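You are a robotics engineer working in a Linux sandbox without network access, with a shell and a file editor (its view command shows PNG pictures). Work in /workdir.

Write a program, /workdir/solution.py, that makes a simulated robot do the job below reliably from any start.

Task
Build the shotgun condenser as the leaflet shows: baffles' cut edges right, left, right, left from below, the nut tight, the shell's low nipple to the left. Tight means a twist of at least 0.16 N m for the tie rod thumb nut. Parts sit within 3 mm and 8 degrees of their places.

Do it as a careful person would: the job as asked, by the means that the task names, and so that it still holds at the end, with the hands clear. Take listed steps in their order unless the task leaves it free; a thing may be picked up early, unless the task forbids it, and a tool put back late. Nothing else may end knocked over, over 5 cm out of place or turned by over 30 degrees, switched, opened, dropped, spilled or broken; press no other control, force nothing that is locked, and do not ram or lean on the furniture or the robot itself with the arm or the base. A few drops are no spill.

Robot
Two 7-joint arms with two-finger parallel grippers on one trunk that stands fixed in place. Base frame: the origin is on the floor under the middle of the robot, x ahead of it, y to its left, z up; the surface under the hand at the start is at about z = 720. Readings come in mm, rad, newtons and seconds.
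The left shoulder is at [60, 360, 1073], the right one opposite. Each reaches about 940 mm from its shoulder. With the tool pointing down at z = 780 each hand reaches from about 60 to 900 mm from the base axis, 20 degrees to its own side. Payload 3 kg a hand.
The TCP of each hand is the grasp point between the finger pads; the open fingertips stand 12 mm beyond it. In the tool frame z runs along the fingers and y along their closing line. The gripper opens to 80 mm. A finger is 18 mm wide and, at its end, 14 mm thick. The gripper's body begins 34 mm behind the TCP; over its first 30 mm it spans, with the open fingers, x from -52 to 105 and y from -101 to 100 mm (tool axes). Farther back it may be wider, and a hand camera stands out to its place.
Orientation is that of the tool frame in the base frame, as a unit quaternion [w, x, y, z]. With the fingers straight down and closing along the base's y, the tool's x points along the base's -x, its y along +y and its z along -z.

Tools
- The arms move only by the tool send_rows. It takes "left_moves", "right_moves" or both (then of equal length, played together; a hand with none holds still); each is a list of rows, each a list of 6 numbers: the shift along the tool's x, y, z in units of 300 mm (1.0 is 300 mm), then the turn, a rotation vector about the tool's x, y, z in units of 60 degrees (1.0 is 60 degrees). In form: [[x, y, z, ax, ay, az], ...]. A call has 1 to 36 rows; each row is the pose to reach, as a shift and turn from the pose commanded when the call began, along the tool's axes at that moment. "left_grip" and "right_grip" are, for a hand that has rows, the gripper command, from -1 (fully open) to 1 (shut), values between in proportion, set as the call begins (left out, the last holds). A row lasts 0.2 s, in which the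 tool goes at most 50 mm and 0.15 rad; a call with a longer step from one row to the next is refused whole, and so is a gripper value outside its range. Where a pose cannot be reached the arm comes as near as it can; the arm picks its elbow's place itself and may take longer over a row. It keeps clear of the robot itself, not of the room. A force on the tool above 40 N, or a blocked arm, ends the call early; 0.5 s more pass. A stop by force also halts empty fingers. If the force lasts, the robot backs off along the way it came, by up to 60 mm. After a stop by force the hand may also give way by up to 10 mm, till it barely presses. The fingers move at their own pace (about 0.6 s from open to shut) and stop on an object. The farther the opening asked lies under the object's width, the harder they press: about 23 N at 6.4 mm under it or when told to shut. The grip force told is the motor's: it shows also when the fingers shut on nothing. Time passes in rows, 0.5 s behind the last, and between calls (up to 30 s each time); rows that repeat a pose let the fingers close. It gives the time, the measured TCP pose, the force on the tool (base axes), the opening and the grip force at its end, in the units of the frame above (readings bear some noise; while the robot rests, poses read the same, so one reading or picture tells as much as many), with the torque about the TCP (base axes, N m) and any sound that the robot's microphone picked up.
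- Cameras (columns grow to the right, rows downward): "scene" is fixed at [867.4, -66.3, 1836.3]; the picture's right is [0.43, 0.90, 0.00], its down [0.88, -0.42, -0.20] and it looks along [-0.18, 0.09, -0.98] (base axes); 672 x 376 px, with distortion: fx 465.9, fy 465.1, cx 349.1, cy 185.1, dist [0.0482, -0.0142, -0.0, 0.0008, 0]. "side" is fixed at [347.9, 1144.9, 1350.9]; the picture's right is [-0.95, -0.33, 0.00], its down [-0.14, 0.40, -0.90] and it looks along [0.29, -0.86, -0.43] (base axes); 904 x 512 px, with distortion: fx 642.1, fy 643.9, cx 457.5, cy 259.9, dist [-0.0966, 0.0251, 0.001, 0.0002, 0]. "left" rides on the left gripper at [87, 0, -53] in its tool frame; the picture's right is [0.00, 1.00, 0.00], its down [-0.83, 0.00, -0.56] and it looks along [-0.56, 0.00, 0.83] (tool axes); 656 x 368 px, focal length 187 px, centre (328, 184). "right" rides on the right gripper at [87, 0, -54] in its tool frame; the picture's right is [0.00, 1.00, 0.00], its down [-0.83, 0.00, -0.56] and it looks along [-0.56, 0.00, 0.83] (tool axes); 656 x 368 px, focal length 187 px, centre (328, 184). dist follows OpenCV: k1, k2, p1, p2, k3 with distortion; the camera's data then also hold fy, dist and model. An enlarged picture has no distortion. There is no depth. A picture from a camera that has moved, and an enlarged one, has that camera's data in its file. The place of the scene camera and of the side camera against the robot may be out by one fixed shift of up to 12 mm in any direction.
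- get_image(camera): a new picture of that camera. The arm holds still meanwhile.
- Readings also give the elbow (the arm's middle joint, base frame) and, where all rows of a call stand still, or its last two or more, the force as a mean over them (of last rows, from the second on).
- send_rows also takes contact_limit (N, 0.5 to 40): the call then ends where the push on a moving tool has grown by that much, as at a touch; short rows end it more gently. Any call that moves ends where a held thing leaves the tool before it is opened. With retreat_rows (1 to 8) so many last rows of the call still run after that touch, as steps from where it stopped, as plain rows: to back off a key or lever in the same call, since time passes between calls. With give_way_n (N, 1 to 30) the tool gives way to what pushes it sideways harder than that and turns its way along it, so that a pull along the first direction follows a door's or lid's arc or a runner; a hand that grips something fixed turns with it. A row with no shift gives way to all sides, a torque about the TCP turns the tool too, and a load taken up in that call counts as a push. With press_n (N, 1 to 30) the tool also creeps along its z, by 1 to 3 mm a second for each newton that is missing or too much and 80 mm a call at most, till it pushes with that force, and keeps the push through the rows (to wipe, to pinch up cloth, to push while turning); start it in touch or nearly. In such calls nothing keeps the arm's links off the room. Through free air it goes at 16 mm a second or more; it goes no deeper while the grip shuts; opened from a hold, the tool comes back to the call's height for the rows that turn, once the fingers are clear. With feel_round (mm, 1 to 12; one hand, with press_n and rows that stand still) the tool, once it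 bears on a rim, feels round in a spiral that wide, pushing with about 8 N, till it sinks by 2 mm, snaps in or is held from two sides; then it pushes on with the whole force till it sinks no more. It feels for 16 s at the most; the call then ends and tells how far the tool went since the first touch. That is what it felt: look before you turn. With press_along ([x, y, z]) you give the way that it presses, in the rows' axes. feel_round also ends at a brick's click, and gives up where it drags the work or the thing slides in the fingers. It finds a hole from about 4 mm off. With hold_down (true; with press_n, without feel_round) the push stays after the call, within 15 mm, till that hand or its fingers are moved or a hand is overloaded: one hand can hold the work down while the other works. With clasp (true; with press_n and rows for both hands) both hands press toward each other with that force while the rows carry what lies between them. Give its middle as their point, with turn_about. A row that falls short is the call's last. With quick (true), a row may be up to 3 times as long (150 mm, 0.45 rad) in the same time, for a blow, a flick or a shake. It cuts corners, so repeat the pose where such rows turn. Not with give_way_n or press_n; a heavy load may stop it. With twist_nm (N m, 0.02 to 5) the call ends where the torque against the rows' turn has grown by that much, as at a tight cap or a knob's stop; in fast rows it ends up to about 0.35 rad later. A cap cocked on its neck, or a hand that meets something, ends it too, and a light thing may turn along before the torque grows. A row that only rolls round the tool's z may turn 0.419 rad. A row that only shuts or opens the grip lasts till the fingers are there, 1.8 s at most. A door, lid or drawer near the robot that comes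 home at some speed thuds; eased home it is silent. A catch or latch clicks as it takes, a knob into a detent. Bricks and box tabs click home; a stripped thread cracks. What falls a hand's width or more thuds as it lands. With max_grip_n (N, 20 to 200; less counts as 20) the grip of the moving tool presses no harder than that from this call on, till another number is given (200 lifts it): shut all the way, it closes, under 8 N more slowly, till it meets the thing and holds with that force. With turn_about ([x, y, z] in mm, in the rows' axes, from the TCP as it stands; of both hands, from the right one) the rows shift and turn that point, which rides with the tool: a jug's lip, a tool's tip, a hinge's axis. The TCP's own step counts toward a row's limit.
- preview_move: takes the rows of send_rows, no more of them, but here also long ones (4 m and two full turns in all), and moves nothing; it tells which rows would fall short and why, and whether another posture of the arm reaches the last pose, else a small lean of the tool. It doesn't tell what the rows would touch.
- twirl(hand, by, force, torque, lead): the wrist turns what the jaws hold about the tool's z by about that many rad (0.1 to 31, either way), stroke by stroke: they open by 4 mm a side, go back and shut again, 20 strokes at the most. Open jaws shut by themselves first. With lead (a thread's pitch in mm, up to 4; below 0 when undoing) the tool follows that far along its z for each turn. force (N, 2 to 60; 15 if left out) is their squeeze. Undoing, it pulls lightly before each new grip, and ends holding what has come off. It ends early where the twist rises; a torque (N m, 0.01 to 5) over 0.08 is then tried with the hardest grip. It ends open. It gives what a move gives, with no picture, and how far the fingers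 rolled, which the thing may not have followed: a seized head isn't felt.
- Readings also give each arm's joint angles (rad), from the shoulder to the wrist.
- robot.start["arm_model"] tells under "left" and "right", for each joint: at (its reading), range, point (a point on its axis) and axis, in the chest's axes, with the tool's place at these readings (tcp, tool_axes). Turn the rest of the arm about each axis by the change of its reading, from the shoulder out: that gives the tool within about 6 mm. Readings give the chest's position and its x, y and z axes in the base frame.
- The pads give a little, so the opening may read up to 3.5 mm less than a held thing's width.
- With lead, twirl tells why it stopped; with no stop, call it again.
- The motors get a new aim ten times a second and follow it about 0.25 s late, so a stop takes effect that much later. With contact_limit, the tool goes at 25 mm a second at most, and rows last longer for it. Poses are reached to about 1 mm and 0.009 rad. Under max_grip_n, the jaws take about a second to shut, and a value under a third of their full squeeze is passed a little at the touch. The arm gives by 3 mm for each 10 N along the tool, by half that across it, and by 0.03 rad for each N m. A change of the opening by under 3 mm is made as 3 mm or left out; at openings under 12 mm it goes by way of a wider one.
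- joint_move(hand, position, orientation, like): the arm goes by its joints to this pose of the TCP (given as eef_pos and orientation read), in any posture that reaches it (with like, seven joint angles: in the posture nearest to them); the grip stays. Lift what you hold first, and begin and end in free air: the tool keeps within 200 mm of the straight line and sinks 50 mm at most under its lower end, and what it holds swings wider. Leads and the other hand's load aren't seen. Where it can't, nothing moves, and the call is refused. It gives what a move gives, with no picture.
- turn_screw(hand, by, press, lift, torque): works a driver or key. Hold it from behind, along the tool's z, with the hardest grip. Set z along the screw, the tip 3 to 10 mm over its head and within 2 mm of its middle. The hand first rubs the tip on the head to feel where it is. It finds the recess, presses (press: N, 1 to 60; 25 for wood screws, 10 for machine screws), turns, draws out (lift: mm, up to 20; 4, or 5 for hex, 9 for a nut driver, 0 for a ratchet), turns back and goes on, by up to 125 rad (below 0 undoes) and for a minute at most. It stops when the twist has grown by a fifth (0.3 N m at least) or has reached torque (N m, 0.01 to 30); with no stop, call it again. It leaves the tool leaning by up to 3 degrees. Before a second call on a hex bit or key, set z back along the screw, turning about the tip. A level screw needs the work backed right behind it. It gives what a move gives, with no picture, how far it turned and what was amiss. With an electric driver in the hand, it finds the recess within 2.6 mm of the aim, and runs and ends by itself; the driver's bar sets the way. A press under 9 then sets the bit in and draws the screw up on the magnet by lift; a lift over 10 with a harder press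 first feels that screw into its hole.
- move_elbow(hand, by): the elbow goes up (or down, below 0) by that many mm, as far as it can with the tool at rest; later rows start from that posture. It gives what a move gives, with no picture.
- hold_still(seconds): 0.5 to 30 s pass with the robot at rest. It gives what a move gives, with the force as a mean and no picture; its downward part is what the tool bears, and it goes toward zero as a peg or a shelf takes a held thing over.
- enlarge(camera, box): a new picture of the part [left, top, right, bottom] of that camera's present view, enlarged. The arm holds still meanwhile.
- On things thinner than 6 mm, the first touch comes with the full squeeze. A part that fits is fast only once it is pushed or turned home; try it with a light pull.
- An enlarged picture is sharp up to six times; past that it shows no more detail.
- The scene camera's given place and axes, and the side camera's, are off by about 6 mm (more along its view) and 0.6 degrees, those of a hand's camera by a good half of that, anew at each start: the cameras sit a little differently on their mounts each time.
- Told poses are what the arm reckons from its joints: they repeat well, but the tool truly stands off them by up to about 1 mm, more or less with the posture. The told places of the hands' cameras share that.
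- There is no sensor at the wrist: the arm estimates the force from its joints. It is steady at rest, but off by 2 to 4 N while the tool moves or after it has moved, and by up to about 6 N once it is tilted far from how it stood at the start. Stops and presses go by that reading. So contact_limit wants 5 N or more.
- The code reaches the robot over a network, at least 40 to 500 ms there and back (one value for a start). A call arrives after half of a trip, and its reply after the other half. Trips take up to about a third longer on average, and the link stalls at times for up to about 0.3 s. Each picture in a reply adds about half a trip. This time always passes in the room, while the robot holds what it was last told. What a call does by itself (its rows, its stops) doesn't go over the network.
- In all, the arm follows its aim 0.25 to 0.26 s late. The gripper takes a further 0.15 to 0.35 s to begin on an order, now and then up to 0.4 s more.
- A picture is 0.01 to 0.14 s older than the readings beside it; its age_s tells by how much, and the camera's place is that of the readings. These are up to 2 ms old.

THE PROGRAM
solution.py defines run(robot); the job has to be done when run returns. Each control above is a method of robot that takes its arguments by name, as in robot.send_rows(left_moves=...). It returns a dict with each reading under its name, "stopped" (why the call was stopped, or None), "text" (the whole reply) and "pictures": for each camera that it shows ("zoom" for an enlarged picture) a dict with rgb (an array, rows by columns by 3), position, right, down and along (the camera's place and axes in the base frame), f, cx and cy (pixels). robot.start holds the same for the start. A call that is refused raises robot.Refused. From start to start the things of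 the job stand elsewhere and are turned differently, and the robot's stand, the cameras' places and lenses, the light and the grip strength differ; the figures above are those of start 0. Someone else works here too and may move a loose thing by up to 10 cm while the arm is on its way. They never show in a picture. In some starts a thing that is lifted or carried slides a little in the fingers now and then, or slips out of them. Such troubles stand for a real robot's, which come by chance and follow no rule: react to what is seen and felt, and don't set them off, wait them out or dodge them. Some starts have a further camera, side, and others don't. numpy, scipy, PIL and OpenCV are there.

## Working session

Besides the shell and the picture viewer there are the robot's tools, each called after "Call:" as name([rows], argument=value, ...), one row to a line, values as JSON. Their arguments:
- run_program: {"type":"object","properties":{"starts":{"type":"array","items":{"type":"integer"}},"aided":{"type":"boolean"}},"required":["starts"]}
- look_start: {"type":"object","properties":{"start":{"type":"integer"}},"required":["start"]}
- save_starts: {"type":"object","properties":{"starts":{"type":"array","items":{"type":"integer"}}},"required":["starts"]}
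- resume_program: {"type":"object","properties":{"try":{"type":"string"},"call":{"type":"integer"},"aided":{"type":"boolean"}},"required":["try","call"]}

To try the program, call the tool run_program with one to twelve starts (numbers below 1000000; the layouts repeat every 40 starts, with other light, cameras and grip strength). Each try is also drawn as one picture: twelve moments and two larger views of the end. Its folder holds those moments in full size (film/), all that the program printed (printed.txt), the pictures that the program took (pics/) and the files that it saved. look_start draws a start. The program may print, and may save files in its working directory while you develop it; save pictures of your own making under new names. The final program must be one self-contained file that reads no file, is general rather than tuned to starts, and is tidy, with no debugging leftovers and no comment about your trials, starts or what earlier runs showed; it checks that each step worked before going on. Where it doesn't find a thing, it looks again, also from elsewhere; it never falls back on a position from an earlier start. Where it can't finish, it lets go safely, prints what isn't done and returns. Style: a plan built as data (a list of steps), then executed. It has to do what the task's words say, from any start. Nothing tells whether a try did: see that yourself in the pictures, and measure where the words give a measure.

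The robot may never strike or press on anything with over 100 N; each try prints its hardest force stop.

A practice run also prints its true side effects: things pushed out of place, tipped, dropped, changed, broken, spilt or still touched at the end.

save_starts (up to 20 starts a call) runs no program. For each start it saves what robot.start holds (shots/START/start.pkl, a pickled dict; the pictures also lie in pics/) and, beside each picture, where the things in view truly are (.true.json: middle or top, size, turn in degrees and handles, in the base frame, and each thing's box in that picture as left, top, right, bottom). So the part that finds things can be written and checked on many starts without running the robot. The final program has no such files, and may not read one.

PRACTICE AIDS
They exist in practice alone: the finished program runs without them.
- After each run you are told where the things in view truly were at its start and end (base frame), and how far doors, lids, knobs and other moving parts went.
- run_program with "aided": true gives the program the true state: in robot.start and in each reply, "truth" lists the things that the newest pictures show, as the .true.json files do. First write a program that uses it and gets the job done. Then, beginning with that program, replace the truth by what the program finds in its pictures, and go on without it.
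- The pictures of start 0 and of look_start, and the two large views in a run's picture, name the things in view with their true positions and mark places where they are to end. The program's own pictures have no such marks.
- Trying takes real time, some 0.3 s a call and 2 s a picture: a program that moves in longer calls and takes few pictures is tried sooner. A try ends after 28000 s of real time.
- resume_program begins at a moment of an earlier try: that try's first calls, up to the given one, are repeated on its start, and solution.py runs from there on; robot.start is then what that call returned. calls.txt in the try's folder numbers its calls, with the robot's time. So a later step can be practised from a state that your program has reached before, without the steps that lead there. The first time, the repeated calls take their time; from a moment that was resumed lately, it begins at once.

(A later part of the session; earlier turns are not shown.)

Call:
run_program(starts=[30,31,32,33,34,35,36,37,38,39])

```text
start 30: the program ran to its end; ended at 1422 s after 722 calls; force stops 0; side effects: none; picture: runs/023_start30/film.png
truly, at the start (base frame, mm): vapour tube middle [865.0, 315.0, 783.0], turned -90.0 degrees; vapour tube middle [865.0, 255.0, 783.0], turned -90.0 degrees; vapour tube middle [865.0, 195.0, 783.0], turned -90.0 degrees; vapour tube middle [865.0, 135.0, 783.0], turned -90.0 degrees; brass spacer middle [800.0, 383.0, 727.0], turned -125.0 degrees; cut baffle middle [785.0, 336.0, 745.0], turned -90.0 degrees; brass spacer middle [673.0, 337.0, 739.0], turned -71.0 degrees; cut baffle middle [785.0, 245.0, 745.0], turned 90.0 degrees; brass spacer middle [708.0, 339.0, 739.0], turned -55.0 degrees; cut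 baffle middle [785.0, 176.0, 745.0], turned -90.0 degrees; brass spacer middle [692.0, 83.0, 739.0], turned -27.0 degrees; cut baffle middle [785.0, 85.0, 745.0], turned 90.0 degrees; brass spacer middle [680.0, -85.0, 739.0], turned 17.0 degrees; brass tube sheet middle [725.0, -235.0, 747.0], turned -90.0 degrees; condenser shell middle [897.0, -299.0, 784.0], turned 98.0 degrees; inlet cone middle [797.0, -418.0, 766.0], turned -67.0 degrees
truly, at the end (base frame, mm): vapour tube middle [796.0, -56.0, 819.0], turned -150.0 degrees; vapour tube middle [774.0, -34.0, 819.0], turned -128.0 degrees; vapour tube middle [774.0, -56.0, 819.0], turned -60.0 degrees; vapour tube middle [796.0, -33.0, 819.0], turned -75.0 degrees; brass spacer middle [785.0, -45.0, 839.0], turned -34.0 degrees; cut baffle middle [785.0, -39.0, 796.0], turned -89.0 degrees; brass spacer middle [785.0, -45.0, 787.0], turned -66.0 degrees; cut baffle middle [785.0, -51.0, 848.0], turned 90.0 degrees; brass spacer middle [785.0, -45.0, 857.0], turned -113.0 degrees; cut baffle middle [785.0, -39.0, 831.0], turned -90.0 degrees; brass spacer middle [785.0, -45.0, 822.0], turned 4.0 degrees; cut baffle middle [785.0, -50.0, 813.0], turned 90.0 degrees; brass spacer middle [785.0, -45.0, 805.0], turned 50.0 degrees; brass tube sheet middle [725.0, -235.0, 747.0], turned -90.0 degrees; condenser shell middle [897.0, -299.0, 784.0], turned 98.0 degrees; inlet cone middle [797.0, -418.0, 766.0], turned -67.0 degrees
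spacer 4: stopped in row 12 (left hand): the held thing left the tool; the commanded pose is now the measured one
spacer 5: the spacer is not on its seat
spacer 5: no spacer is to be seen
spacer 5: no spacer is to be seen
Not done: spacer 5, tube sheet, thumb nut on the rod, thumb nut tight, shell, low nipple left, cone

start 31: the program ran to its end; ended at 922 s after 439 calls; force stops 0; side effects: none; picture: runs/023_start31/film.png
truly, at the start (base frame, mm): vapour tube middle [765.0, 365.0, 783.0], turned -90.0 degrees; vapour tube middle [765.0, 305.0, 783.0], turned -90.0 degrees; vapour tube middle [765.0, 245.0, 783.0], turned -90.0 degrees; vapour tube middle [765.0, 185.0, 783.0], turned -90.0 degrees; brass spacer middle [558.0, 395.0, 739.0], turned 103.0 degrees; cut baffle middle [685.0, 386.0, 745.0], turned -90.0 degrees; brass spacer middle [673.0, 464.0, 727.0], turned 127.0 degrees; cut baffle middle [685.0, 294.0, 745.0], turned 90.0 degrees; brass spacer middle [539.0, 244.0, 739.0], turned 25.0 degrees; cut baffle middle [685.0, 226.0, 745.0], turned -90.0 degrees; brass spacer middle [592.0, -10.0, 739.0], turned 39.0 degrees; cut baffle middle [685.0, 134.0, 745.0], turned 90.0 degrees; brass spacer middle [587.0, 123.0, 739.0], turned -45.0 degrees; brass tube sheet middle [625.0, -185.0, 747.0], turned -90.0 degrees; condenser shell middle [807.0, -221.0, 784.0], turned 148.0 degrees; inlet cone middle [699.0, -363.0, 766.0], turned -122.0 degrees
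truly, at the end (base frame, mm): vapour tube middle [696.0, 16.0, 819.0], turned 149.0 degrees; vapour tube middle [674.0, -6.0, 820.0], turned -59.0 degrees; vapour tube middle [674.0, 16.0, 820.0], turned -120.0 degrees; vapour tube middle [696.0, -6.0, 819.0], turned -130.0 degrees; brass spacer middle [685.0, 5.0, 805.0], turned 100.0 degrees; cut baffle middle [685.0, 11.0, 831.0], turned -92.0 degrees; brass spacer middle [685.0, 4.0, 822.0], turned 114.0 degrees; cut baffle middle [685.0, -1.0, 814.0], turned 91.0 degrees; brass spacer middle [685.0, 5.0, 787.0], turned 40.0 degrees; cut baffle middle [685.0, 11.0, 796.0], turned -90.0 degrees; brass spacer middle [685.0, 5.0, 857.0], turned 39.0 degrees; cut baffle middle [685.0, 0.0, 849.0], turned 89.0 degrees; brass spacer middle [685.0, 5.0, 840.0], turned -22.0 degrees; brass tube sheet middle [685.0, 5.0, 868.0], turned -92.0 degrees; condenser shell middle [685.0, 5.0, 820.0], turned -89.0 degrees; inlet cone middle [685.0, 6.0, 889.0], turned -92.0 degrees
spacer 2: the spacer is no longer where it was
Done.

start 32: the program ran to its end; ended at 886 s after 412 calls; force stops 0; side effects: none; picture: runs/023_start32/film.png
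truly, at the start (base frame, mm): vapour tube middle [765.0, 215.0, 783.0], turned -90.0 degrees; vapour tube middle [765.0, 155.0, 783.0], turned -90.0 degrees; vapour tube middle [765.0, 95.0, 783.0], turned -90.0 degrees; vapour tube middle [765.0, 35.0, 783.0], turned -90.0 degrees; brass spacer middle [559.0, 133.0, 739.0], turned -139.0 degrees; cut baffle middle [685.0, 236.0, 745.0], turned -90.0 degrees; brass spacer middle [613.0, 284.0, 727.0], turned 149.0 degrees; cut baffle middle [685.0, 144.0, 745.0], turned 90.0 degrees; brass spacer middle [734.0, 323.0, 727.0], turned -159.0 degrees; cut baffle middle [685.0, 76.0, 745.0], turned -90.0 degrees; brass spacer middle [590.0, -145.0, 739.0], turned 136.0 degrees; cut baffle middle [685.0, -16.0, 745.0], turned 90.0 degrees; brass spacer middle [589.0, -29.0, 739.0], turned 151.0 degrees; brass tube sheet middle [625.0, -335.0, 747.0], turned -90.0 degrees; condenser shell middle [732.0, -432.0, 784.0], turned -114.0 degrees; inlet cone middle [738.0, -553.0, 766.0], turned 85.0 degrees
truly, at the end (base frame, mm): vapour tube middle [696.0, -156.0, 819.0], turned -131.0 degrees; vapour tube middle [696.0, -134.0, 820.0], turned -60.0 degrees; vapour tube middle [674.0, -134.0, 820.0], turned -120.0 degrees; vapour tube middle [674.0, -156.0, 820.0], turned -43.0 degrees; brass spacer middle [685.0, -145.0, 805.0], turned -111.0 degrees; cut baffle middle [685.0, -151.0, 848.0], turned 87.0 degrees; brass spacer middle [685.0, -145.0, 857.0], turned -111.0 degrees; cut baffle middle [685.0, -139.0, 831.0], turned -91.0 degrees; brass spacer middle [685.0, -145.0, 787.0], turned -169.0 degrees; cut baffle middle [686.0, -139.0, 796.0], turned -91.0 degrees; brass spacer middle [685.0, -145.0, 840.0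], turned -165.0 degrees; cut baffle middle [685.0, -151.0, 814.0], turned 90.0 degrees; brass spacer middle [685.0, -145.0, 822.0], turned -179.0 degrees; brass tube sheet middle [685.0, -145.0, 868.0], turned -93.0 degrees; condenser shell middle [685.0, -145.0, 820.0], turned -89.0 degrees; inlet cone middle [685.0, -145.0, 889.0], turned 116.0 degrees
Done.

start 33: the program ran to its end; ended at 978 s after 425 calls; force stops 0; side effects: none; picture: runs/023_start33/film.png
truly, at the start (base frame, mm): vapour tube middle [815.0, 365.0, 783.0], turned -90.0 degrees; vapour tube middle [815.0, 305.0, 783.0], turned -90.0 degrees; vapour tube middle [815.0, 245.0, 783.0], turned -90.0 degrees; vapour tube middle [815.0, 185.0, 783.0], turned -90.0 degrees; brass spacer middle [788.0, 436.0, 727.0], turned -44.0 degrees; cut baffle middle [735.0, 386.0, 745.0], turned -90.0 degrees; brass spacer middle [785.0, 275.0, 739.0], turned 30.0 degrees; cut baffle middle [735.0, 295.0, 745.0], turned 90.0 degrees; brass spacer middle [754.0, 472.0, 727.0], turned -69.0 degrees; cut baffle middle [735.0, 226.0, 745.0], turned -90.0 degrees; brass spacer middle [642.0, 42.0, 739.0], turned -166.0 degrees; cut baffle middle [735.0, 135.0, 745.0], turned 90.0 degrees; brass spacer middle [669.0, 181.0, 739.0], turned 92.0 degrees; brass tube sheet middle [675.0, -185.0, 747.0], turned -90.0 degrees; condenser shell middle [893.0, -257.0, 772.0], turned 120.0 degrees; inlet cone middle [727.0, -431.0, 762.0], turned 70.0 degrees
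truly, at the end (base frame, mm): vapour tube middle [746.0, 16.0, 820.0], turned 150.0 degrees; vapour tube middle [724.0, -5.0, 820.0], turned -59.0 degrees; vapour tube middle [724.0, 17.0, 820.0], turned -121.0 degrees; vapour tube middle [746.0, -6.0, 819.0], turned -136.0 degrees; brass spacer middle [735.0, 5.0, 857.0], turned -134.0 degrees; cut baffle middle [735.0, 11.0, 831.0], turned -94.0 degrees; brass spacer middle [735.0, 5.0, 787.0], turned 20.0 degrees; cut baffle middle [735.0, 0.0, 814.0], turned 88.0 degrees; brass spacer middle [735.0, 5.0, 822.0], turned -89.0 degrees; cut baffle middle [735.0, 11.0, 796.0], turned -91.0 degrees; brass spacer middle [735.0, 5.0, 805.0], turned -138.0 degrees; cut baffle middle [735.0, 0.0, 848.0], turned 87.0 degrees; brass spacer middle [735.0, 5.0, 840.0], turned 90.0 degrees; brass tube sheet middle [735.0, 6.0, 868.0], turned -93.0 degrees; condenser shell middle [735.0, 5.0, 820.0], turned -90.0 degrees; inlet cone middle [735.0, 5.0, 889.0], turned -169.0 degrees
Done.

start 34: the program ran to its end; ended at 921 s after 412 calls; force stops 0; side effects: none; picture: runs/023_start34/film.png
truly, at the start (base frame, mm): vapour tube middle [665.0, 265.0, 783.0], turned -90.0 degrees; vapour tube middle [665.0, 205.0, 783.0], turned -90.0 degrees; vapour tube middle [665.0, 145.0, 783.0], turned -90.0 degrees; vapour tube middle [665.0, 85.0, 783.0], turned -90.0 degrees; brass spacer middle [506.0, 336.0, 727.0], turned -126.0 degrees; cut baffle middle [585.0, 286.0, 745.0], turned -90.0 degrees; brass spacer middle [521.0, 157.0, 739.0], turned 120.0 degrees; cut baffle middle [585.0, 194.0, 745.0], turned 90.0 degrees; brass spacer middle [446.0, 311.0, 739.0], turned 66.0 degrees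; cut baffle middle [585.0, 126.0, 745.0], turned -90.0 degrees; brass spacer middle [529.0, 71.0, 739.0], turned 119.0 degrees; cut baffle middle [585.0, 34.0, 745.0], turned 90.0 degrees; brass spacer middle [500.0, -136.0, 739.0], turned 89.0 degrees; brass tube sheet middle [525.0, -285.0, 747.0], turned -90.0 degrees; condenser shell middle [650.0, -315.0, 784.0], turned -90.0 degrees; inlet cone middle [551.0, -448.0, 766.0], turned -148.0 degrees
truly, at the end (base frame, mm): vapour tube middle [574.0, -84.0, 819.0], turned -121.0 degrees; vapour tube middle [596.0, -84.0, 819.0], turned 165.0 degrees; vapour tube middle [596.0, -106.0, 819.0], turned -120.0 degrees; vapour tube middle [574.0, -106.0, 820.0], turned -30.0 degrees; brass spacer middle [585.0, -95.0, 857.0], turned -36.0 degrees; cut baffle middle [585.0, -89.0, 831.0], turned -92.0 degrees; brass spacer middle [585.0, -95.0, 805.0], turned 156.0 degrees; cut baffle middle [585.0, -101.0, 848.0], turned 87.0 degrees; brass spacer middle [585.0, -95.0, 822.0], turned 66.0 degrees; cut baffle middle [585.0, -90.0, 796.0], turned -90.0 degrees; brass spacer middle [585.0, -95.0, 787.0], turned 171.0 degrees; cut baffle middle [585.0, -101.0, 814.0], turned 89.0 degrees; brass spacer middle [585.0, -95.0, 840.0], turned 66.0 degrees; brass tube sheet middle [585.0, -95.0, 868.0], turned -92.0 degrees; condenser shell middle [585.0, -95.0, 820.0], turned -90.0 degrees; inlet cone middle [585.0, -95.0, 889.0], turned -103.0 degrees
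Done.

start 35: the program ran to its end; ended at 868 s after 399 calls; force stops 0; side effects: none; picture: runs/023_start35/film.png
truly, at the start (base frame, mm): vapour tube middle [765.0, 415.0, 783.0], turned -90.0 degrees; vapour tube middle [765.0, 355.0, 783.0], turned -90.0 degrees; vapour tube middle [765.0, 295.0, 783.0], turned -90.0 degrees; vapour tube middle [765.0, 235.0, 783.0], turned -90.0 degrees; brass spacer middle [723.0, 390.0, 739.0], turned 120.0 degrees; cut baffle middle [685.0, 436.0, 745.0], turned -90.0 degrees; brass spacer middle [555.0, 443.0, 739.0], turned -116.0 degrees; cut baffle middle [685.0, 344.0, 745.0], turned 90.0 degrees; brass spacer middle [632.0, 360.0, 739.0], turned -17.0 degrees; cut baffle middle [685.0, 276.0, 745.0], turned -90.0 degrees; brass spacer middle [637.0, 176.0, 739.0], turned -145.0 degrees; cut baffle middle [685.0, 184.0, 745.0], turned 90.0 degrees; brass spacer middle [627.0, 247.0, 739.0], turned 163.0 degrees; brass tube sheet middle [625.0, -135.0, 747.0], turned -90.0 degrees; condenser shell middle [750.0, -165.0, 784.0], turned -90.0 degrees; inlet cone middle [841.0, -282.0, 760.0], turned -26.0 degrees
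truly, at the end (base frame, mm): vapour tube middle [696.0, 44.0, 820.0], turned -150.0 degrees; vapour tube middle [696.0, 66.0, 820.0], turned 152.0 degrees; vapour tube middle [674.0, 66.0, 820.0], turned -136.0 degrees; vapour tube middle [674.0, 44.0, 819.0], turned -46.0 degrees; brass spacer middle [685.0, 55.0, 805.0], turned 110.0 degrees; cut baffle middle [685.0, 60.0, 796.0], turned -90.0 degrees; brass spacer middle [685.0, 55.0, 857.0], turned -134.0 degrees; cut baffle middle [685.0, 49.0, 848.0], turned 88.0 degrees; brass spacer middle [685.0, 55.0, 787.0], turned -25.0 degrees; cut baffle middle [685.0, 60.0, 831.0], turned -91.0 degrees; brass spacer middle [685.0, 55.0, 840.0], turned -132.0 degrees; cut baffle middle [685.0, 49.0, 814.0], turned 88.0 degrees; brass spacer middle [685.0, 54.0, 822.0], turned 176.0 degrees; brass tube sheet middle [685.0, 55.0, 868.0], turned -93.0 degrees; condenser shell middle [685.0, 55.0, 820.0], turned -89.0 degrees; inlet cone middle [685.0, 54.0, 889.0], turned 3.0 degrees
Done.

start 36: the program ran to its end; ended at 1014 s after 594 calls; force stops 0; side effects: none; picture: runs/023_start36/film.png
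truly, at the start (base frame, mm): vapour tube middle [765.0, 265.0, 783.0], turned -90.0 degrees; vapour tube middle [765.0, 205.0, 783.0], turned -90.0 degrees; vapour tube middle [765.0, 145.0, 783.0], turned -90.0 degrees; vapour tube middle [765.0, 85.0, 783.0], turned -90.0 degrees; brass spacer middle [611.0, 310.0, 739.0], turned 77.0 degrees; cut baffle middle [685.0, 286.0, 745.0], turned -90.0 degrees; brass spacer middle [610.0, 188.0, 739.0], turned 56.0 degrees; cut baffle middle [685.0, 195.0, 745.0], turned 90.0 degrees; brass spacer middle [552.0, 264.0, 739.0], turned -154.0 degrees; cut baffle middle [685.0, 126.0, 745.0], turned -90.0 degrees; brass spacer middle [601.0, -23.0, 739.0], turned -73.0 degrees; cut baffle middle [685.0, 35.0, 745.0], turned 90.0 degrees; brass spacer middle [584.0, -99.0, 739.0], turned 155.0 degrees; brass tube sheet middle [625.0, -285.0, 747.0], turned -90.0 degrees; condenser shell middle [809.0, -342.0, 784.0], turned -1.0 degrees; inlet cone middle [848.0, -436.0, 754.0], turned 45.0 degrees
truly, at the end (base frame, mm): vapour tube middle [674.0, -84.0, 819.0], turned -136.0 degrees; vapour tube middle [696.0, -106.0, 819.0], turned -135.0 degrees; vapour tube middle [696.0, -84.0, 819.0], turned 180.0 degrees; vapour tube middle [674.0, -105.0, 819.0], turned -45.0 degrees; brass spacer middle [685.0, -95.0, 805.0], turned 48.0 degrees; cut baffle middle [685.0, -89.0, 831.0], turned -90.0 degrees; brass spacer middle [685.0, -94.0, 857.0], turned 130.0 degrees; cut baffle middle [685.0, -100.0, 848.0], turned 89.0 degrees; brass spacer middle [685.0, -95.0, 787.0], turned -169.0 degrees; cut baffle middle [685.0, -89.0, 796.0], turned -91.0 degrees; brass spacer middle [685.0, -95.0, 822.0], turned -62.0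 degrees; cut baffle middle [685.0, -100.0, 814.0], turned 89.0 degrees; brass spacer middle [686.0, -94.0, 840.0], turned 168.0 degrees; brass tube sheet middle [686.0, -95.0, 868.0], turned -91.0 degrees; condenser shell middle [685.0, -95.0, 820.0], turned -90.0 degrees; inlet cone middle [686.0, -95.0, 889.0], turned 74.0 degrees
tube 2: the part has not gone on
spacer 1: the part is not to be seen in the fingers
baffle 1, cut edge right: the part is not to be seen in the fingers
baffle 4, cut edge left: the part is not to be seen in the fingers
baffle 4, cut edge left: the part is not to be seen in the fingers
baffle 4, cut edge left: the part is not to be seen in the fingers
Done.

start 37: the program ran to its end; ended at 908 s after 412 calls; force stops 0; side effects: none; picture: runs/023_start37/film.png
truly, at the start (base frame, mm): vapour tube middle [665.0, 415.0, 783.0], turned -90.0 degrees; vapour tube middle [665.0, 355.0, 783.0], turned -90.0 degrees; vapour tube middle [665.0, 295.0, 783.0], turned -90.0 degrees; vapour tube middle [665.0, 235.0, 783.0], turned -90.0 degrees; brass spacer middle [502.0, 511.0, 727.0], turned -12.0 degrees; cut baffle middle [585.0, 436.0, 745.0], turned -90.0 degrees; brass spacer middle [474.0, 272.0, 739.0], turned 38.0 degrees; cut baffle middle [585.0, 344.0, 745.0], turned 90.0 degrees; brass spacer middle [635.0, 392.0, 739.0], turned 21.0 degrees; cut baffle middle [585.0, 276.0, 745.0], turned -90.0 degrees; brass spacer middle [506.0, 172.0, 739.0], turned -64.0 degrees; cut baffle middle [585.0, 184.0, 745.0], turned 90.0 degrees; brass spacer middle [505.0, 217.0, 739.0], turned -90.0 degrees; brass tube sheet middle [525.0, -135.0, 747.0], turned -90.0 degrees; condenser shell middle [704.0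, -175.0, 784.0], turned -11.0 degrees; inlet cone middle [579.0, -340.0, 766.0], turned 170.0 degrees
truly, at the end (base frame, mm): vapour tube middle [596.0, 66.0, 819.0], turned 150.0 degrees; vapour tube middle [596.0, 44.0, 819.0], turned -150.0 degrees; vapour tube middle [574.0, 66.0, 819.0], turned -135.0 degrees; vapour tube middle [574.0, 44.0, 819.0], turned -44.0 degrees; brass spacer middle [585.0, 55.0, 840.0], turned -23.0 degrees; cut baffle middle [585.0, 61.0, 831.0], turned -90.0 degrees; brass spacer middle [585.0, 55.0, 805.0], turned 93.0 degrees; cut baffle middle [585.0, 50.0, 814.0], turned 90.0 degrees; brass spacer middle [585.0, 55.0, 822.0], turned 23.0 degrees; cut baffle middle [585.0, 61.0, 796.0], turned -89.0 degrees; brass spacer middle [585.0, 55.0, 857.0], turned -23.0 degrees; cut baffle middle [585.0, 50.0, 848.0], turned 89.0 degrees; brass spacer middle [585.0, 55.0, 787.0], turned -67.0 degrees; brass tube sheet middle [585.0, 56.0, 868.0], turned -90.0 degrees; condenser shell middle [585.0, 55.0, 820.0], turned -90.0 degrees; inlet cone middle [585.0, 55.0, 890.0], turned -144.0 degrees
Done.

start 38: the program ran to its end; ended at 891 s after 422 calls; force stops 0; side effects: none; picture: runs/023_start38/film.png
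truly, at the start (base frame, mm): vapour tube middle [715.0, 415.0, 783.0], turned -90.0 degrees; vapour tube middle [715.0, 355.0, 783.0], turned -90.0 degrees; vapour tube middle [715.0, 295.0, 783.0], turned -90.0 degrees; vapour tube middle [715.0, 235.0, 783.0], turned -90.0 degrees; brass spacer middle [491.0, 444.0, 739.0], turned 128.0 degrees; cut baffle middle [635.0, 436.0, 745.0], turned -90.0 degrees; brass spacer middle [671.0, 383.0, 739.0], turned -1.0 degrees; cut baffle middle [635.0, 345.0, 745.0], turned 90.0 degrees; brass spacer middle [495.0, 347.0, 739.0], turned -48.0 degrees; cut baffle middle [635.0, 276.0, 745.0], turned -90.0 degrees; brass spacer middle [534.0, 69.0, 739.0], turned -107.0 degrees; cut baffle middle [635.0, 185.0, 745.0], turned 90.0 degrees; brass spacer middle [564.0, 269.0, 739.0], turned 106.0 degrees; brass tube sheet middle [575.0, -135.0, 747.0], turned -90.0 degrees; condenser shell middle [675.0, -215.0, 784.0], turned -4.0 degrees; inlet cone middle [482.0, -198.0, 766.0], turned 178.0 degrees
truly, at the end (base frame, mm): vapour tube middle [624.0, 44.0, 820.0], turned -60.0 degrees; vapour tube middle [646.0, 66.0, 819.0], turned 150.0 degrees; vapour tube middle [624.0, 66.0, 819.0], turned -135.0 degrees; vapour tube middle [646.0, 44.0, 820.0], turned -120.0 degrees; brass spacer middle [635.0, 56.0, 840.0], turned 46.0 degrees; cut baffle middle [635.0, 61.0, 831.0], turned -91.0 degrees; brass spacer middle [635.0, 56.0, 787.0], turned -22.0 degrees; cut baffle middle [635.0, 49.0, 814.0], turned 88.0 degrees; brass spacer middle [635.0, 55.0, 822.0], turned -50.0 degrees; cut baffle middle [635.0, 61.0, 796.0], turned -90.0 degrees; brass spacer middle [635.0, 55.0, 805.0], turned -69.0 degrees; cut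 baffle middle [635.0, 49.0, 848.0], turned 88.0 degrees; brass spacer middle [635.0, 56.0, 857.0], turned 90.0 degrees; brass tube sheet middle [635.0, 56.0, 868.0], turned -92.0 degrees; condenser shell middle [635.0, 55.0, 820.0], turned -89.0 degrees; inlet cone middle [635.0, 55.0, 889.0], turned -167.0 degrees
Done.

start 39: the program ran to its end; ended at 869 s after 417 calls; force stops 0; side effects: none; picture: runs/023_start39/film.png
truly, at the start (base frame, mm): vapour tube middle [715.0, 365.0, 783.0], turned -90.0 degrees; vapour tube middle [715.0, 305.0, 783.0], turned -90.0 degrees; vapour tube middle [715.0, 245.0, 783.0], turned -90.0 degrees; vapour tube middle [715.0, 185.0, 783.0], turned -90.0 degrees; brass spacer middle [589.0, 444.0, 727.0], turned -1.0 degrees; cut baffle middle [635.0, 386.0, 745.0], turned -90.0 degrees; brass spacer middle [672.0, 344.0, 739.0], turned -74.0 degrees; cut baffle middle [635.0, 295.0, 745.0], turned 90.0 degrees; brass spacer middle [736.0, 423.0, 739.0], turned 39.0 degrees; cut baffle middle [635.0, 226.0, 745.0], turned -90.0 degrees; brass spacer middle [605.0, 179.0, 739.0], turned 168.0 degrees; cut baffle middle [635.0, 135.0, 745.0], turned 90.0 degrees; brass spacer middle [538.0, 197.0, 739.0], turned -46.0 degrees; brass tube sheet middle [575.0, -185.0, 747.0], turned -90.0 degrees; condenser shell middle [700.0, -215.0, 784.0], turned -90.0 degrees; inlet cone middle [760.0, -342.0, 766.0], turned 135.0 degrees
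truly, at the end (base frame, mm): vapour tube middle [646.0, -6.0, 819.0], turned -150.0 degrees; vapour tube middle [624.0, -6.0, 819.0], turned -60.0 degrees; vapour tube middle [624.0, 16.0, 820.0], turned -121.0 degrees; vapour tube middle [646.0, 16.0, 820.0], turned 167.0 degrees; brass spacer middle [635.0, 5.0, 857.0], turned -24.0 degrees; cut baffle middle [635.0, 11.0, 831.0], turned -91.0 degrees; brass spacer middle [635.0, 5.0, 787.0], turned -66.0 degrees; cut baffle middle [635.0, 0.0, 848.0], turned 89.0 degrees; brass spacer middle [635.0, 5.0, 822.0], turned 44.0 degrees; cut baffle middle [635.0, 11.0, 796.0], turned -89.0 degrees; brass spacer middle [635.0, 5.0, 805.0], turned 174.0 degrees; cut baffle middle [635.0, 0.0, 814.0], turned 91.0 degrees; brass spacer middle [635.0, 5.0, 840.0], turned -46.0 degrees; brass tube sheet middle [635.0, 5.0, 868.0], turned -92.0 degrees; condenser shell middle [635.0, 5.0, 820.0], turned -90.0 degrees; inlet cone middle [635.0, 6.0, 889.0], turned 165.0 degrees
Done.
```

View /workdir/runs/023_start30/film.png

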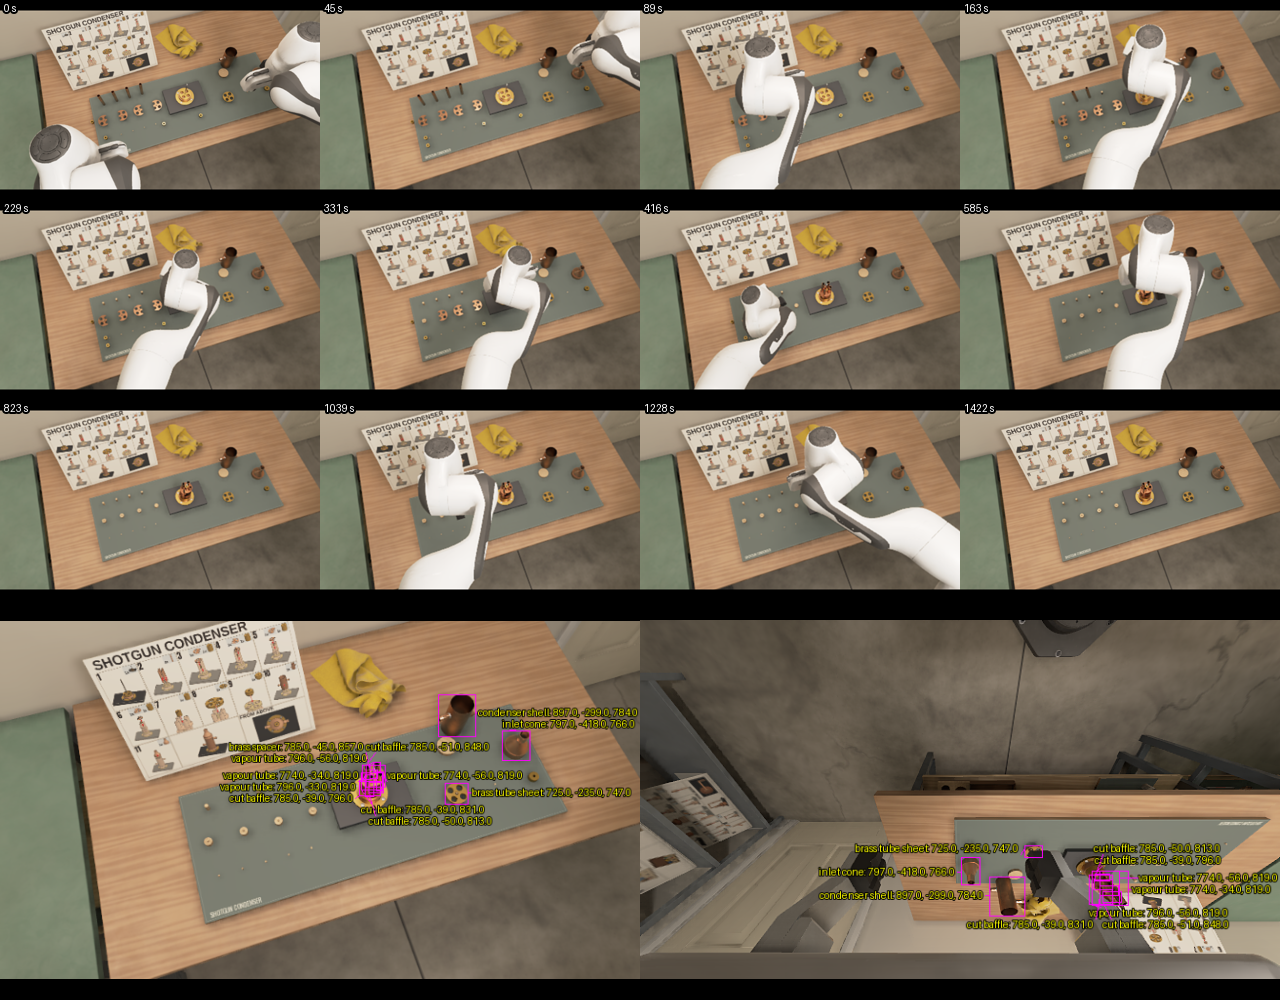

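```bash
cd /workdir && ls runs/023_start30 && ls runs/023_start30/pics | wc -l && cat runs/023_start30/printed.txt && sed -n 1,5p runs/023_start30/calls.txt | cut -c1-250 && ls runs/023_start30/pics | sed -n 1,12p && cat src/35_finding.py
```

```text
calls.txt
film
film.png
pics
printed.txt
solution.py
1076
spacer 4: stopped in row 12 (left hand): the held thing left the tool; the commanded pose is now the measured one
spacer 5: the spacer is not on its seat
spacer 5: no spacer is to be seen
spacer 5: no spacer is to be seen
Not done: spacer 5, tube sheet, thumb nut on the rod, thumb nut tight, shell, low nipple left, cone
1 1.9 s send_rows
2 3.5 s send_rows
3 3.7 s enlarge
4 7.5 s send_rows
5 7.8 s enlarge
000_left.json
000_left.png
000_right.json
000_right.png
000_scene.json
000_scene.png
000_side.json
000_side.png
003_zoom.json
003_zoom.png
006_zoom.json
006_zoom.png
# ---------------------------------------------------------------- finding parts

LEVELS = (TABLE_Z, 0.0, 6.0, PIN_SEAT_Z, PLATE_Z, FLANGE_Z, PLUG_Z)
LEVEL_FIT, FREE_FIT = (3, 3, 0.3, 0, 0, 8), (3, 3, 3, 8, 8, 8)
FIRM_HOLD, LOOSE_HOLD = (0.5, 0.5, 0.5, 0.4, 0.4, 1.5), (4, 1, 4, 0.7, 8, 4)


def facing(view, part):
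    """A weight that is small for a flat part seen edge on, which fits any straight line."""
    cosine = abs(unit(view.eye - part.middle) @ part.pose[:3, 2])
    return np.sqrt(min(1.0, cosine / 0.3)) if part.kind.is_flat else 1.0


def credit(view, part):
    """A weight for a match, small where much of it is hidden or where a lying part has the wrong colour."""
    body = 0.2 * part.middle + 0.8 * part.cloud
    pixels = view.project(body)
    columns, rows = pixels[view.shows(pixels) & ~view.blockers.hide(body, view.eye)].astype(int).T
    red, green, blue = view.image[rows, columns].T
    tinted = green > 1.53 * blue + 5 if part.kind.brass else (red > 1.3 * blue) | (red > np.maximum(248, blue + 15))
    colour = min(1.0, 3 * tinted.sum() / max(len(red), 1)) if part.lies else 1.0
    return min(1.0, 2.5 * len(red) / len(body)) * colour * facing(view, part)


def evidence(view, part):
    """How surely the picture shows the part, from about 0 to 1; neither its ends nor its sides are enough."""
    body, pose = part.kind.body, part.pose
    whole, own = view.samples(body, pose, 2.0, blocked=False), view.unexplained(*view.samples(body, pose, 2.0))
    score = min(quality([view], body, pose), float(view.support(*own, np.zeros((1, 3)), 0.25)[0]))
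    return score * min(1.0, len(own[0]) / (0.55 * len(whole[0]) + 1)) * credit(view, part)


def best_of(view, parts):
    return max(((evidence(view, part), part) for part in parts), key=lambda match: match[0], default=(0.0, None))


def borne(view, part):
    """The part, slid along the line of sight onto each top that can bear it."""
    sight = part.middle - view.eye
    for level in LEVELS:
        moved = Part(part.kind, shift(*sight * (level - part.cloud[:, 2].min()) / sight[2]) @ part.pose)
        feet = moved.cloud if part.lies and part.kind.is_long else np.array([[*moved.middle[:2], level]])
        if GROUND.solids.distance(moved.cloud) > -4 and GROUND.solids.distance(feet) < 3.5:
            yield moved


def spun(view, part, span=180):
    """The part, turned about its axis if its side features then match better."""
    shape = part.kind.shape
    if part.kind.plain is None:
        return part
    spins = [part.pose @ turn(Z, angle) for angle in range(-span, span + 1, 2)]
    rough = sorted(spins, key=lambda pose: -view.agreement(shape, pose, np.zeros((1, 3)), 0.8, 999)[0])
    fits = [refine([view], shape, pose, (0, 0, 0, 0, 0, 5), reach=1.5) for pose in (part.pose, *rough[:4])]
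    return Part(part.kind, max(fits, key=lambda pose: quality([view], shape, pose)))


def fitted(view, part, spread):
    kind = part.kind
    return Part(kind, refine([view], kind.body, part.pose, spread, shift(*part.middle), 1.5 * kind.tolerance))


def centred(view, part):
    """The part, slid and swung a little on its level to where it matches best."""
    kind = part.kind
    swing_range = np.arange(-4.5, 5, 1.5) if kind.is_long else range(-12, 13, 4) if kind.is_flat else range(-90, 90, 6)
    swings = swing_range if part.lies else [0]
    poses = [about(part.middle, turn(Z, swing)) @ part.pose for swing in swings]
    offsets = grid(kind.tolerance / 2, 4 * kind.tolerance, 4 * kind.tolerance)
    best = search([view], kind.body, poses, offsets, kind.tolerance / 2)[0][1]
    if part.lies and kind.is_flat:
        poses = [best @ turn(Z, roll) for roll in range(0, kind.period, 6)]
        best = search([view], kind.body, poses, offsets, kind.tolerance / 2)[0][1]
    return Part(kind, best)


def levelled(view, rough):
    """The best fit on a level top near a rough pose, as (evidence, part)."""
    starts = [centred(view, part) for part in borne(view, centred(view, rough))] or [rough]
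    start_of = {twin: start for start in starts for twin in look_alikes(fitted(view, start, LEVEL_FIT))}
    score, best = best_of(view, start_of)
    return score, Part(rough.kind, raised(best.pose, (start_of[best].pose - best.pose)[2, 3]))


def leanings(view, part):
    """Rough matches of the part, tipped and lifted in the ways that change its picture least."""
    kind, sight = part.kind, unit(view.eye - part.middle)
    across = unit(np.cross(sight, part.pose[:3, 2]))
    poses = [about(part.middle, turn(apply(turn(sight, heading), across), angle)) @ part.pose
             for heading in range(0, 360, 30) for angle in (6, 12, 19, 27, 36)]
    sideways = grid(kind.tolerance / 2, 2 * kind.tolerance, 2 * kind.tolerance)
    offsets = np.concatenate([sideways + depth * sight for depth in range(-12, 25, 4)])
    return [Part(kind, pose) for _, pose in search([view], kind.body, poses, offsets, kind.tolerance / 2)[:3]]


def look_alikes(part):
    """The part, and for a baffle the turns that leave its holes where they are."""
    turns = (0, 90, 180, 270) if part.kind is BAFFLE else (0,)
    return [Part(part.kind, part.pose @ turn(Z, angle)) for angle in turns]


def settled(view, rough, thorough=False):
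    """The best fit near a rough pose, as (evidence, part): on a level top, or else propped up by something."""
    score, level = levelled(view, rough)
    sprawls = rough.kind.is_flat or (rough.lies and rough.kind.is_long)
    starts = [level] + (leanings(view, level) if thorough and sprawls and 0.2 < score < 0.8 else [])
    fits = [fitted(view, fitted(view, start, FREE_FIT), FREE_FIT) for start in starts]
    fits = [fit for fit in fits if -4 < GROUND.solids.distance(fit.cloud) < (15 if sprawls else 2.5)]
    free_score, free = best_of(view, [twin for fit in fits for twin in look_alikes(fit)])
    return (free_score, free) if free_score > score + 0.15 else (score, level)


def ground_level(places):
    """The height of the base, the mat or the table."""
    def within(xs, ys):
        return ((places > (xs[0], ys[0])) & (places < (xs[1], ys[1]))).all(1)

    radii = np.hypot(*places.T)
    return np.select([radii < PLUG_RADIUS, radii < FLANGE_RADIUS, within(PLATE_X, PLATE_Y), within(MAT_X, MAT_Y)],
                     [PLUG_Z, FLANGE_Z, PLATE_Z, 0.0], TABLE_Z)


def pieces(middle, half, largest):
    """The middles of equal pieces of an area, and their half size."""
    counts = np.ceil(np.divide(half, largest)).astype(int)
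    size = np.divide(half, counts)
    return [middle + (2 * np.array(k) + 1) * size - half for k in np.ndindex(*counts)], size


def leads(view, kind, middle, half, tilts, level=None):
    """Matches of a kind of part in an area, as (evidence, part)."""
    places, size = pieces(middle, half, 50)
    matches = []
    for place in places:
        offsets = grid(kind.tolerance, *size + kind.tolerance)
        offsets[:, 2] = ground_level(offsets[:, :2] + place) if level is None else level
        poses = [shift(*place) @ rest for rest in kind.rests(tilts)]
        matches += search([view], kind.body, poses, offsets, kind.tolerance, count=4)
    distinct, (most, least) = [], (4, 0.42) if kind.is_flat and 90 in tilts else (8, 0.2)
    for part in [Part(kind, pose) for score, pose in sorted(matches, key=lambda m: -m[0])[:200] if score > least]:
        if len(distinct) < most and all(np.linalg.norm(part.middle - other.middle) > 6 for other in distinct):
            distinct += [part] if credit(view, part) > 0.75 else []
    return [settled(view, part) for part in distinct]


def identified(view, part):
    """The best fit where a part is thought to be, as (evidence, part); if that is poor, in each attitude."""
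    kind = part.kind
    score, seen = settled(view, part, thorough=True)
    tilts = [0] if kind.is_flat and not part.lies else kind.attitudes
    for tilt in tilts if score < 0.75 else ():
        for other in leads(view, kind, part.middle[:2], (10, 10), [tilt], part.cloud[:, 2].min()):
            if other[0] > score + 0.05:
                score, seen = other
    return score, spun(view, seen)


def in_fingers(view, part, tool):
    """The best fit of a held part, as (quality, part); it may have slid or tipped between the pads."""
    kind, shape = part.kind, part.kind.body
    pivot = tool @ shift(z=4)
    tips = np.arange(-60, 60.1, np.clip(150 / kind.height, 1.5, 3))
    poses = [pivot @ turn(Y, tip) @ inverse(pivot) @ part.pose for tip in tips]
    matches = search([view], shape, poses, grid(1.0, 10, 0, 14) @ tool[:3, :3].T, 1.0, most_points=120)
    slid = sorted(matches, key=lambda match: -match[0] * facing(view, Part(kind, match[1])))[:3]
    trials = [(1.0, part.pose, FIRM_HOLD), (0.96, part.pose, LOOSE_HOLD)]
    trials += [(0.87, pose, LOOSE_HOLD) for _, pose in slid]
    fits = [(odds, refine([view], shape, pose, spread, pivot)) for odds, pose, spread in trials]
    note("fits", *[f"{quality([view], shape, f):.2f}{show(inverse(pivot) @ f @ inverse(part.pose) @ pivot)}" for _, f in fits[:3]])  #dev
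    best = max(fits, key=lambda fit: fit[0] * quality([view], shape, fit[1]) * facing(view, Part(kind, fit[1])))[1]
    return quality([view], shape, best), spun(view, Part(kind, best), 16)


def bundle_twist(view, base):
    """How far the tubes' tops are turned about the rod, as (quality, angle)."""
    poses = [base @ shift(z=TUBE_TOP_Z) @ turn(Z, angle) for angle in np.arange(-18, 18.1, 1.5)]
    rough = search([view], TUBE_TOPS, poses, grid(0.5, 2.5, 2.5), 0.5, most_points=999)[0][1]
    pose = refine([view], TUBE_TOPS, rough, (1, 1, 0.05, 0, 0, 2), reach=0.8)
    return quality([view], TUBE_TOPS, pose), rotation_of(inverse(base) @ pose)[2]
```

```bash
cd /workdir && awk '$2>520 && $2<680' runs/023_start30/calls.txt | cut -c1-60 | tr '\n' ';' ; echo; cat runs/023_start30/pics/003_zoom.json; ls runs/023_start30/pics | tail -4; cat dev.py; cat t28.py; cat src/dev_log.py
```

```text
295 521.7 s send_rows;296 522.0 s enlarge;297 527.0 s send_rows;298 528.9 s send_rows;299 534.2 s send_rows;300 534.5 s enlarge;301 534.9 s enlarge;302 535.3 s enlarge;303 537.6 s send_rows;304 537.9 s enlarge;305 538.2 s enlarge;306 538.7 s enlarge;307 544.0 s send_rows;308 545.7 s send_rows;309 547.3 s send_rows;310 547.5 s enlarge;311 547.9 s enlarge;312 548.4 s enlarge;313 554.1 s send_rows;314 554.4 s enlarge;315 559.5 s send_rows;316 560.9 s send_rows;317 567.5 s send_rows;318 567.7 s enlarge;319 568.1 s enlarge;320 568.5 s enlarge;321 570.3 s send_rows;322 570.5 s enlarge;323 570.9 s enlarge;324 571.3 s enlarge;325 574.2 s send_rows;326 574.5 s enlarge;327 576.1 s send_rows;328 577.7 s send_rows;329 578.0 s enlarge;330 578.4 s enlarge;331 578.8 s enlarge;332 580.6 s hold_still;333 582.4 s send_rows;334 584.7 s send_rows;335 585.0 s enlarge;336 585.5 s enlarge;337 585.9 s enlarge;338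 586.4 s enlarge;339 586.8 s enlarge;340 587.2 s enlarge;341 595.7 s send_rows;342 597.6 s send_rows;343 597.9 s enlarge;344 598.3 s enlarge;345 598.8 s enlarge;346 599.2 s enlarge;347 599.6 s enlarge;348 600.1 s enlarge;349 603.1 s enlarge;350 610.0 s send_rows;351 610.2 s enlarge;352 610.7 s enlarge;353 611.1 s enlarge;354 611.5 s enlarge;355 612.0 s enlarge;356 612.3 s enlarge;357 612.8 s enlarge;358 613.2 s enlarge;359 613.6 s enlarge;360 621.8 s enlarge;361 622.9 s enlarge;362 633.8 s send_rows;363 634.0 s enlarge;364 634.4 s enlarge;365 634.9 s enlarge;366 635.3 s enlarge;367 635.7 s enlarge;368 636.1 s enlarge;369 648.8 s send_rows;370 649.1 s enlarge;371 649.5 s enlarge;372 649.9 s enlarge;373 650.3 s enlarge;374 650.7 s enlarge;375 651.1 s enlarge;376 651.5 s enlarge;377 651.9 s enlarge;378 652.3 s enlarge;379 659.8 s enlarge;380 661.0 s enlarge;381 673.3 s send_rows;382 673.6 s enlarge;383 674.0 s enlarge;384 674.4 s enlarge;385 674.8 s enlarge;386 675.2 s enlarge;387 675.6 s enlarge;388 676.1 s enlarge;389 676.5 s enlarge;390 676.9 s enlarge;
{"position": [473.2, -150.5, 1113.6], "right": [-0.0004, 1.0, -0.0008], "down": [0.8263, 0.0009, 0.5632], "along": [0.5632, -0.0004, -0.8263], "f": 285.0, "cx": 229.2, "cy": 267.9, "age_s": 0.032}773_zoom.json
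773_zoom.png
774_zoom.json
774_zoom.png
import glob,json,pickle,time,sys
import numpy as np, cv2
from montage import montage
exec(''.join(open(p).read()+'\n' for p in sorted(glob.glob('src/[0-9]*.py'))))
np.set_printoptions(precision=2,suppress=True,linewidth=170)
def show(p): return np.r_[p[:3, 3], rotation_of(p)].round(1)
def note(*a): pass
class Run:
    def __init__(s,d):
        s.d=d if d.startswith('runs') else sorted(glob.glob(f'runs/*_start{d}'))[-1]
        s.log=pickle.load(open(s.d+'/log.pkl','rb')); s.files=sorted(glob.glob(s.d+'/pics/*_zoom.png'),key=lambda f:int(f.split('/')[-1].split('_')[0]))
    def span(s,k):
        a=sum(l.get('count',1) for l in s.log[:k]); return s.files[a:a+s.log[k].get('count',1)]
    def pic(s,k):
        F=s.span(k); p=json.load(open(F[-1][:-3]+'json')); p['cy']=json.load(open(F[0][:-3]+'json'))['cy']; p['rgb']=s.img(k)[:,:,::-1].copy(); return p
    def view(s,k):
        l=s.log[k]; return View(s.pic(k),l['station'],l['mount'],Solids(l['blockers']))
    def img(s,k): return pieced([cv2.imread(f) for f in s.span(k)]).clip(0,255).astype(np.uint8)
def overlay(im,v,shape,pose,col=(255,0,0),k=1):
    for p in v.outline(shape,pose)[1]:
        if abs(p).max()<4000: cv2.circle(im,(int((p[0]+.5)*k*8-4),int((p[1]+.5)*k*8-4)),7,col,-1,cv2.LINE_AA,3)
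    return im
from dev import *
import re
KINDS={k.name:k for k in (TUBE,SPACER,BAFFLE,SHEET,NUT,SHELL,CONE)}
def pose_of(v): return shift(*v[:3])@turn(v[3:],1.0)
def confirms(d):
    out={}
    for l in open(d+'/notes.txt'):
        m=re.match(r'\s*[\d.]+ c\d+ p(\d+) confirm ([a-z ]+) ([-\d.]+) \[(.*?)\] -> \[(.*?)\]',l)
        if m: out[int(m[1])]=(m[2],float(m[3]),pose_of(np.array(m[4].split(),float)),pose_of(np.array(m[5].split(),float)))
    return out
if __name__=='__main__':
    ims=[];lab=[]
    for a in sys.argv[1:]:
        s,k=a.split(':'); k=int(k); d='runs/'+s.replace('/','_start'); r=Run(d); c=confirms(d).get(k); im=r.img(k).copy()
        if c: overlay(im,r.view(k),KINDS[c[0]].body,c[3],(0,255,0))
        ims.append(im); lab.append(f'{a} '+(f'{c[0]} {c[1]}' if c else ''))
    montage(ims,3,'v/a.png',0.7,lab)
import pickle, time, re
SEEN = set()
np.set_printoptions(precision=2, suppress=True, linewidth=170)
LOG = []; NOTES = open("notes.txt", "w"); TAG = [""]; CLOCK = [0.0]; CALLS = [0]
def note(*a):
    print("%6.1f c%d p%d" % (CLOCK[0], CALLS[0], len(LOG) - 1), *[round(float(x), 2) if isinstance(x, (float, np.floating)) else '[' + ' '.join('%.2f' % y for y in x) + ']' if isinstance(x, np.ndarray) else x for x in a], file=NOTES, flush=True)
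def show(p): return '[' + ' '.join('%.1f' % x for x in np.r_[p[:3, 3], rotation_of(p)]) + ']'
_look = Hand.look
def _logged(self, points, blockers, *a, **k):
    v = _look(self, points, blockers, *a, **k)
    LOG.append(dict(tag=TAG[0], side=self.side, station=self.station, mount=self.mount, pose=self.pose, gap=self.gap, blockers=v.blockers.members, extra={}, count=len(self.tiles)))
    if len(self.tiles) > 1 and apart(told_pose(self.tiles[0]), told_pose(self.tiles[-1]))[0] > 0.45: note('TILES', self.tiles[0]['cy'] - self.tiles[1]['cy'], apart(told_pose(self.tiles[0]), told_pose(self.tiles[-1])))
    pickle.dump(LOG, open("log.pkl", "wb"))
    return v
Hand.look = _logged
class Spy:
    def __init__(s, r): s.r = r; s.start = r.start; s.Refused = r.Refused
    def __getattr__(s, n):
        f = getattr(s.r, n)
        def g(**k):
            r = f(**k); CALLS[0] += 1; CLOCK[0] = r.get("clock") or CLOCK[0]
            odd = [l for l in told(r) if re.sub(r"[-\d.]+", "", l)[:40] not in SEEN or "thud" in l]
            SEEN.update(re.sub(r"[-\d.]+", "", l)[:40] for l in odd)
            if odd: note("TOLD", n, [l[:150] for l in odd])
            if r.get("stopped"): note("STOP", n, r["stopped"][:70])
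            return r
        return g

STATES = {}
T0 = time.time()
def save_state(job):
    note("wall", time.time() - T0, "cpu", time.process_time())
    STATES[CALLS[0]] = dict(step=job.to_do[0].name, side=job.hand and job.hand.side, loose=[(p.kind.name, p.pose) for p in job.loose], built=[(p.kind.name, p.pose) for p in job.built],
        hands={k: dict(station=h.station, mount=h.mount, calibrated=h.calibrated, camera_in_tool=h.camera_in_tool) for k, h in job.hands.items()})
    pickle.dump(STATES, open("states.pkl", "wb")); pickle.dump(LOG, open("log.pkl", "wb"))

def told(r): return [l for l in r["text"].splitlines() if not l.startswith(("left", "right", "chest", "clock", "stops so far"))]
def note_choice(cost, part, c):
    d = c.drop
    note("choose", cost, c.hand.side, show(part.pose), "pick", tool_angles(c.pick).round(), "hold", c.hold[:3, 3].round(1), round(tool_angles(c.hold)[1]), "open", c.opening,
         *(("drop", tool_angles(d.tool).round(), d.pose[:3, 3].round(1), "seat" if d.target.final else "lying" if d.target.lying else "upright", round(angle_between(d.pose[:3, 2], Z))) if d else ("GRAB",)))
import random
RNG = random.Random(1); DEV = dict(inject=False, high=False, unwind=False)
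def prepare(job):
    key = [round(x) for x in job.robot.start["left_eef_pos"] + job.robot.start["right_eef_pos"]] if isinstance(job.robot.start["left_eef_pos"], list) else [round(x) for x in np.r_[job.robot.start["left_eef_pos"], job.robot.start["right_eef_pos"]]]
    for name in DEV: DEV[name] = any(np.abs(np.subtract(k, key)).max() <= 1 for k in KEYS.get(name, []))
    RNG.seed(sum(key) + KEYS.get("seed", 0)); note("DEV", DEV)
    if DEV["unwind"]:
        hand = job.hands["left"]; hand.move(hand.pose @ turn(Z, -100) @ turn(Y, 30)); hand.unwind()
DROPPED = set()
def inject(job, step):
    if not job.carry or not job.carry.drop: return
    if DEV["inject"] and step.name not in DROPPED and RNG.random() < (0.25 if step.kind in (SPACER, BAFFLE) else 0.45):
        DROPPED.add(step.name); job.hand.drop_row = RNG.randint(4, 20); return
    if not DEV["high"] or step.name in DROPPED or RNG.random() > (0.22 if step.kind in (TUBE, SPACER, BAFFLE) else 0.4): return
    DROPPED.add(step.name); hand = job.hand
    h, a, r = RNG.uniform(60, 180), RNG.uniform(0, 360), RNG.uniform(0, 30)
    start = hand.pose; end = shift(*apply(turn(Z, a), (r, 0, h))) @ start
    hand.move(*[raised(start, k) for k in (2, 5, 10, 18, 30, 55)], hand.within_reach(end))
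    note("INJECT", step.name, h, job.held.middle)
    hand.grip(min(80, hand.gap + 4))
    raise Mishap("injected drop")
_move = Hand.move
def _dropping(self, *poses, step=45.0, **k):
    row, self.drop_row = getattr(self, "drop_row", None), None
    if row is None: return _move(self, *poses, step=step, **k)
    steps = self.path([self.pose, *poses], step); row = min(row, len(steps) - 2)
    _move(self, *steps[:row - 2], step=step)
    _move(self, *steps[row - 2: row + 2], step=step, opening=self.gap + 5)
    note("INJECT row", row, "of", len(steps))
    raise Mishap("injected drop")
Hand.move = _dropping
_recover = Work.recover
def _noted(self):
    if self.carry: note("AT", self.held.middle.round(), "low", round(self.held.cloud[:, 2].min()))
    _recover(self)
Work.recover = _noted
_guarded = Hand.look
def _guard(self, *a, **k):
    if time.time() - T0 > KEYS.get("limit", 4500): note("WALL LIMIT"); raise SystemError("wall limit")
    return _guarded(self, *a, **k)
Hand.look = _guard
```

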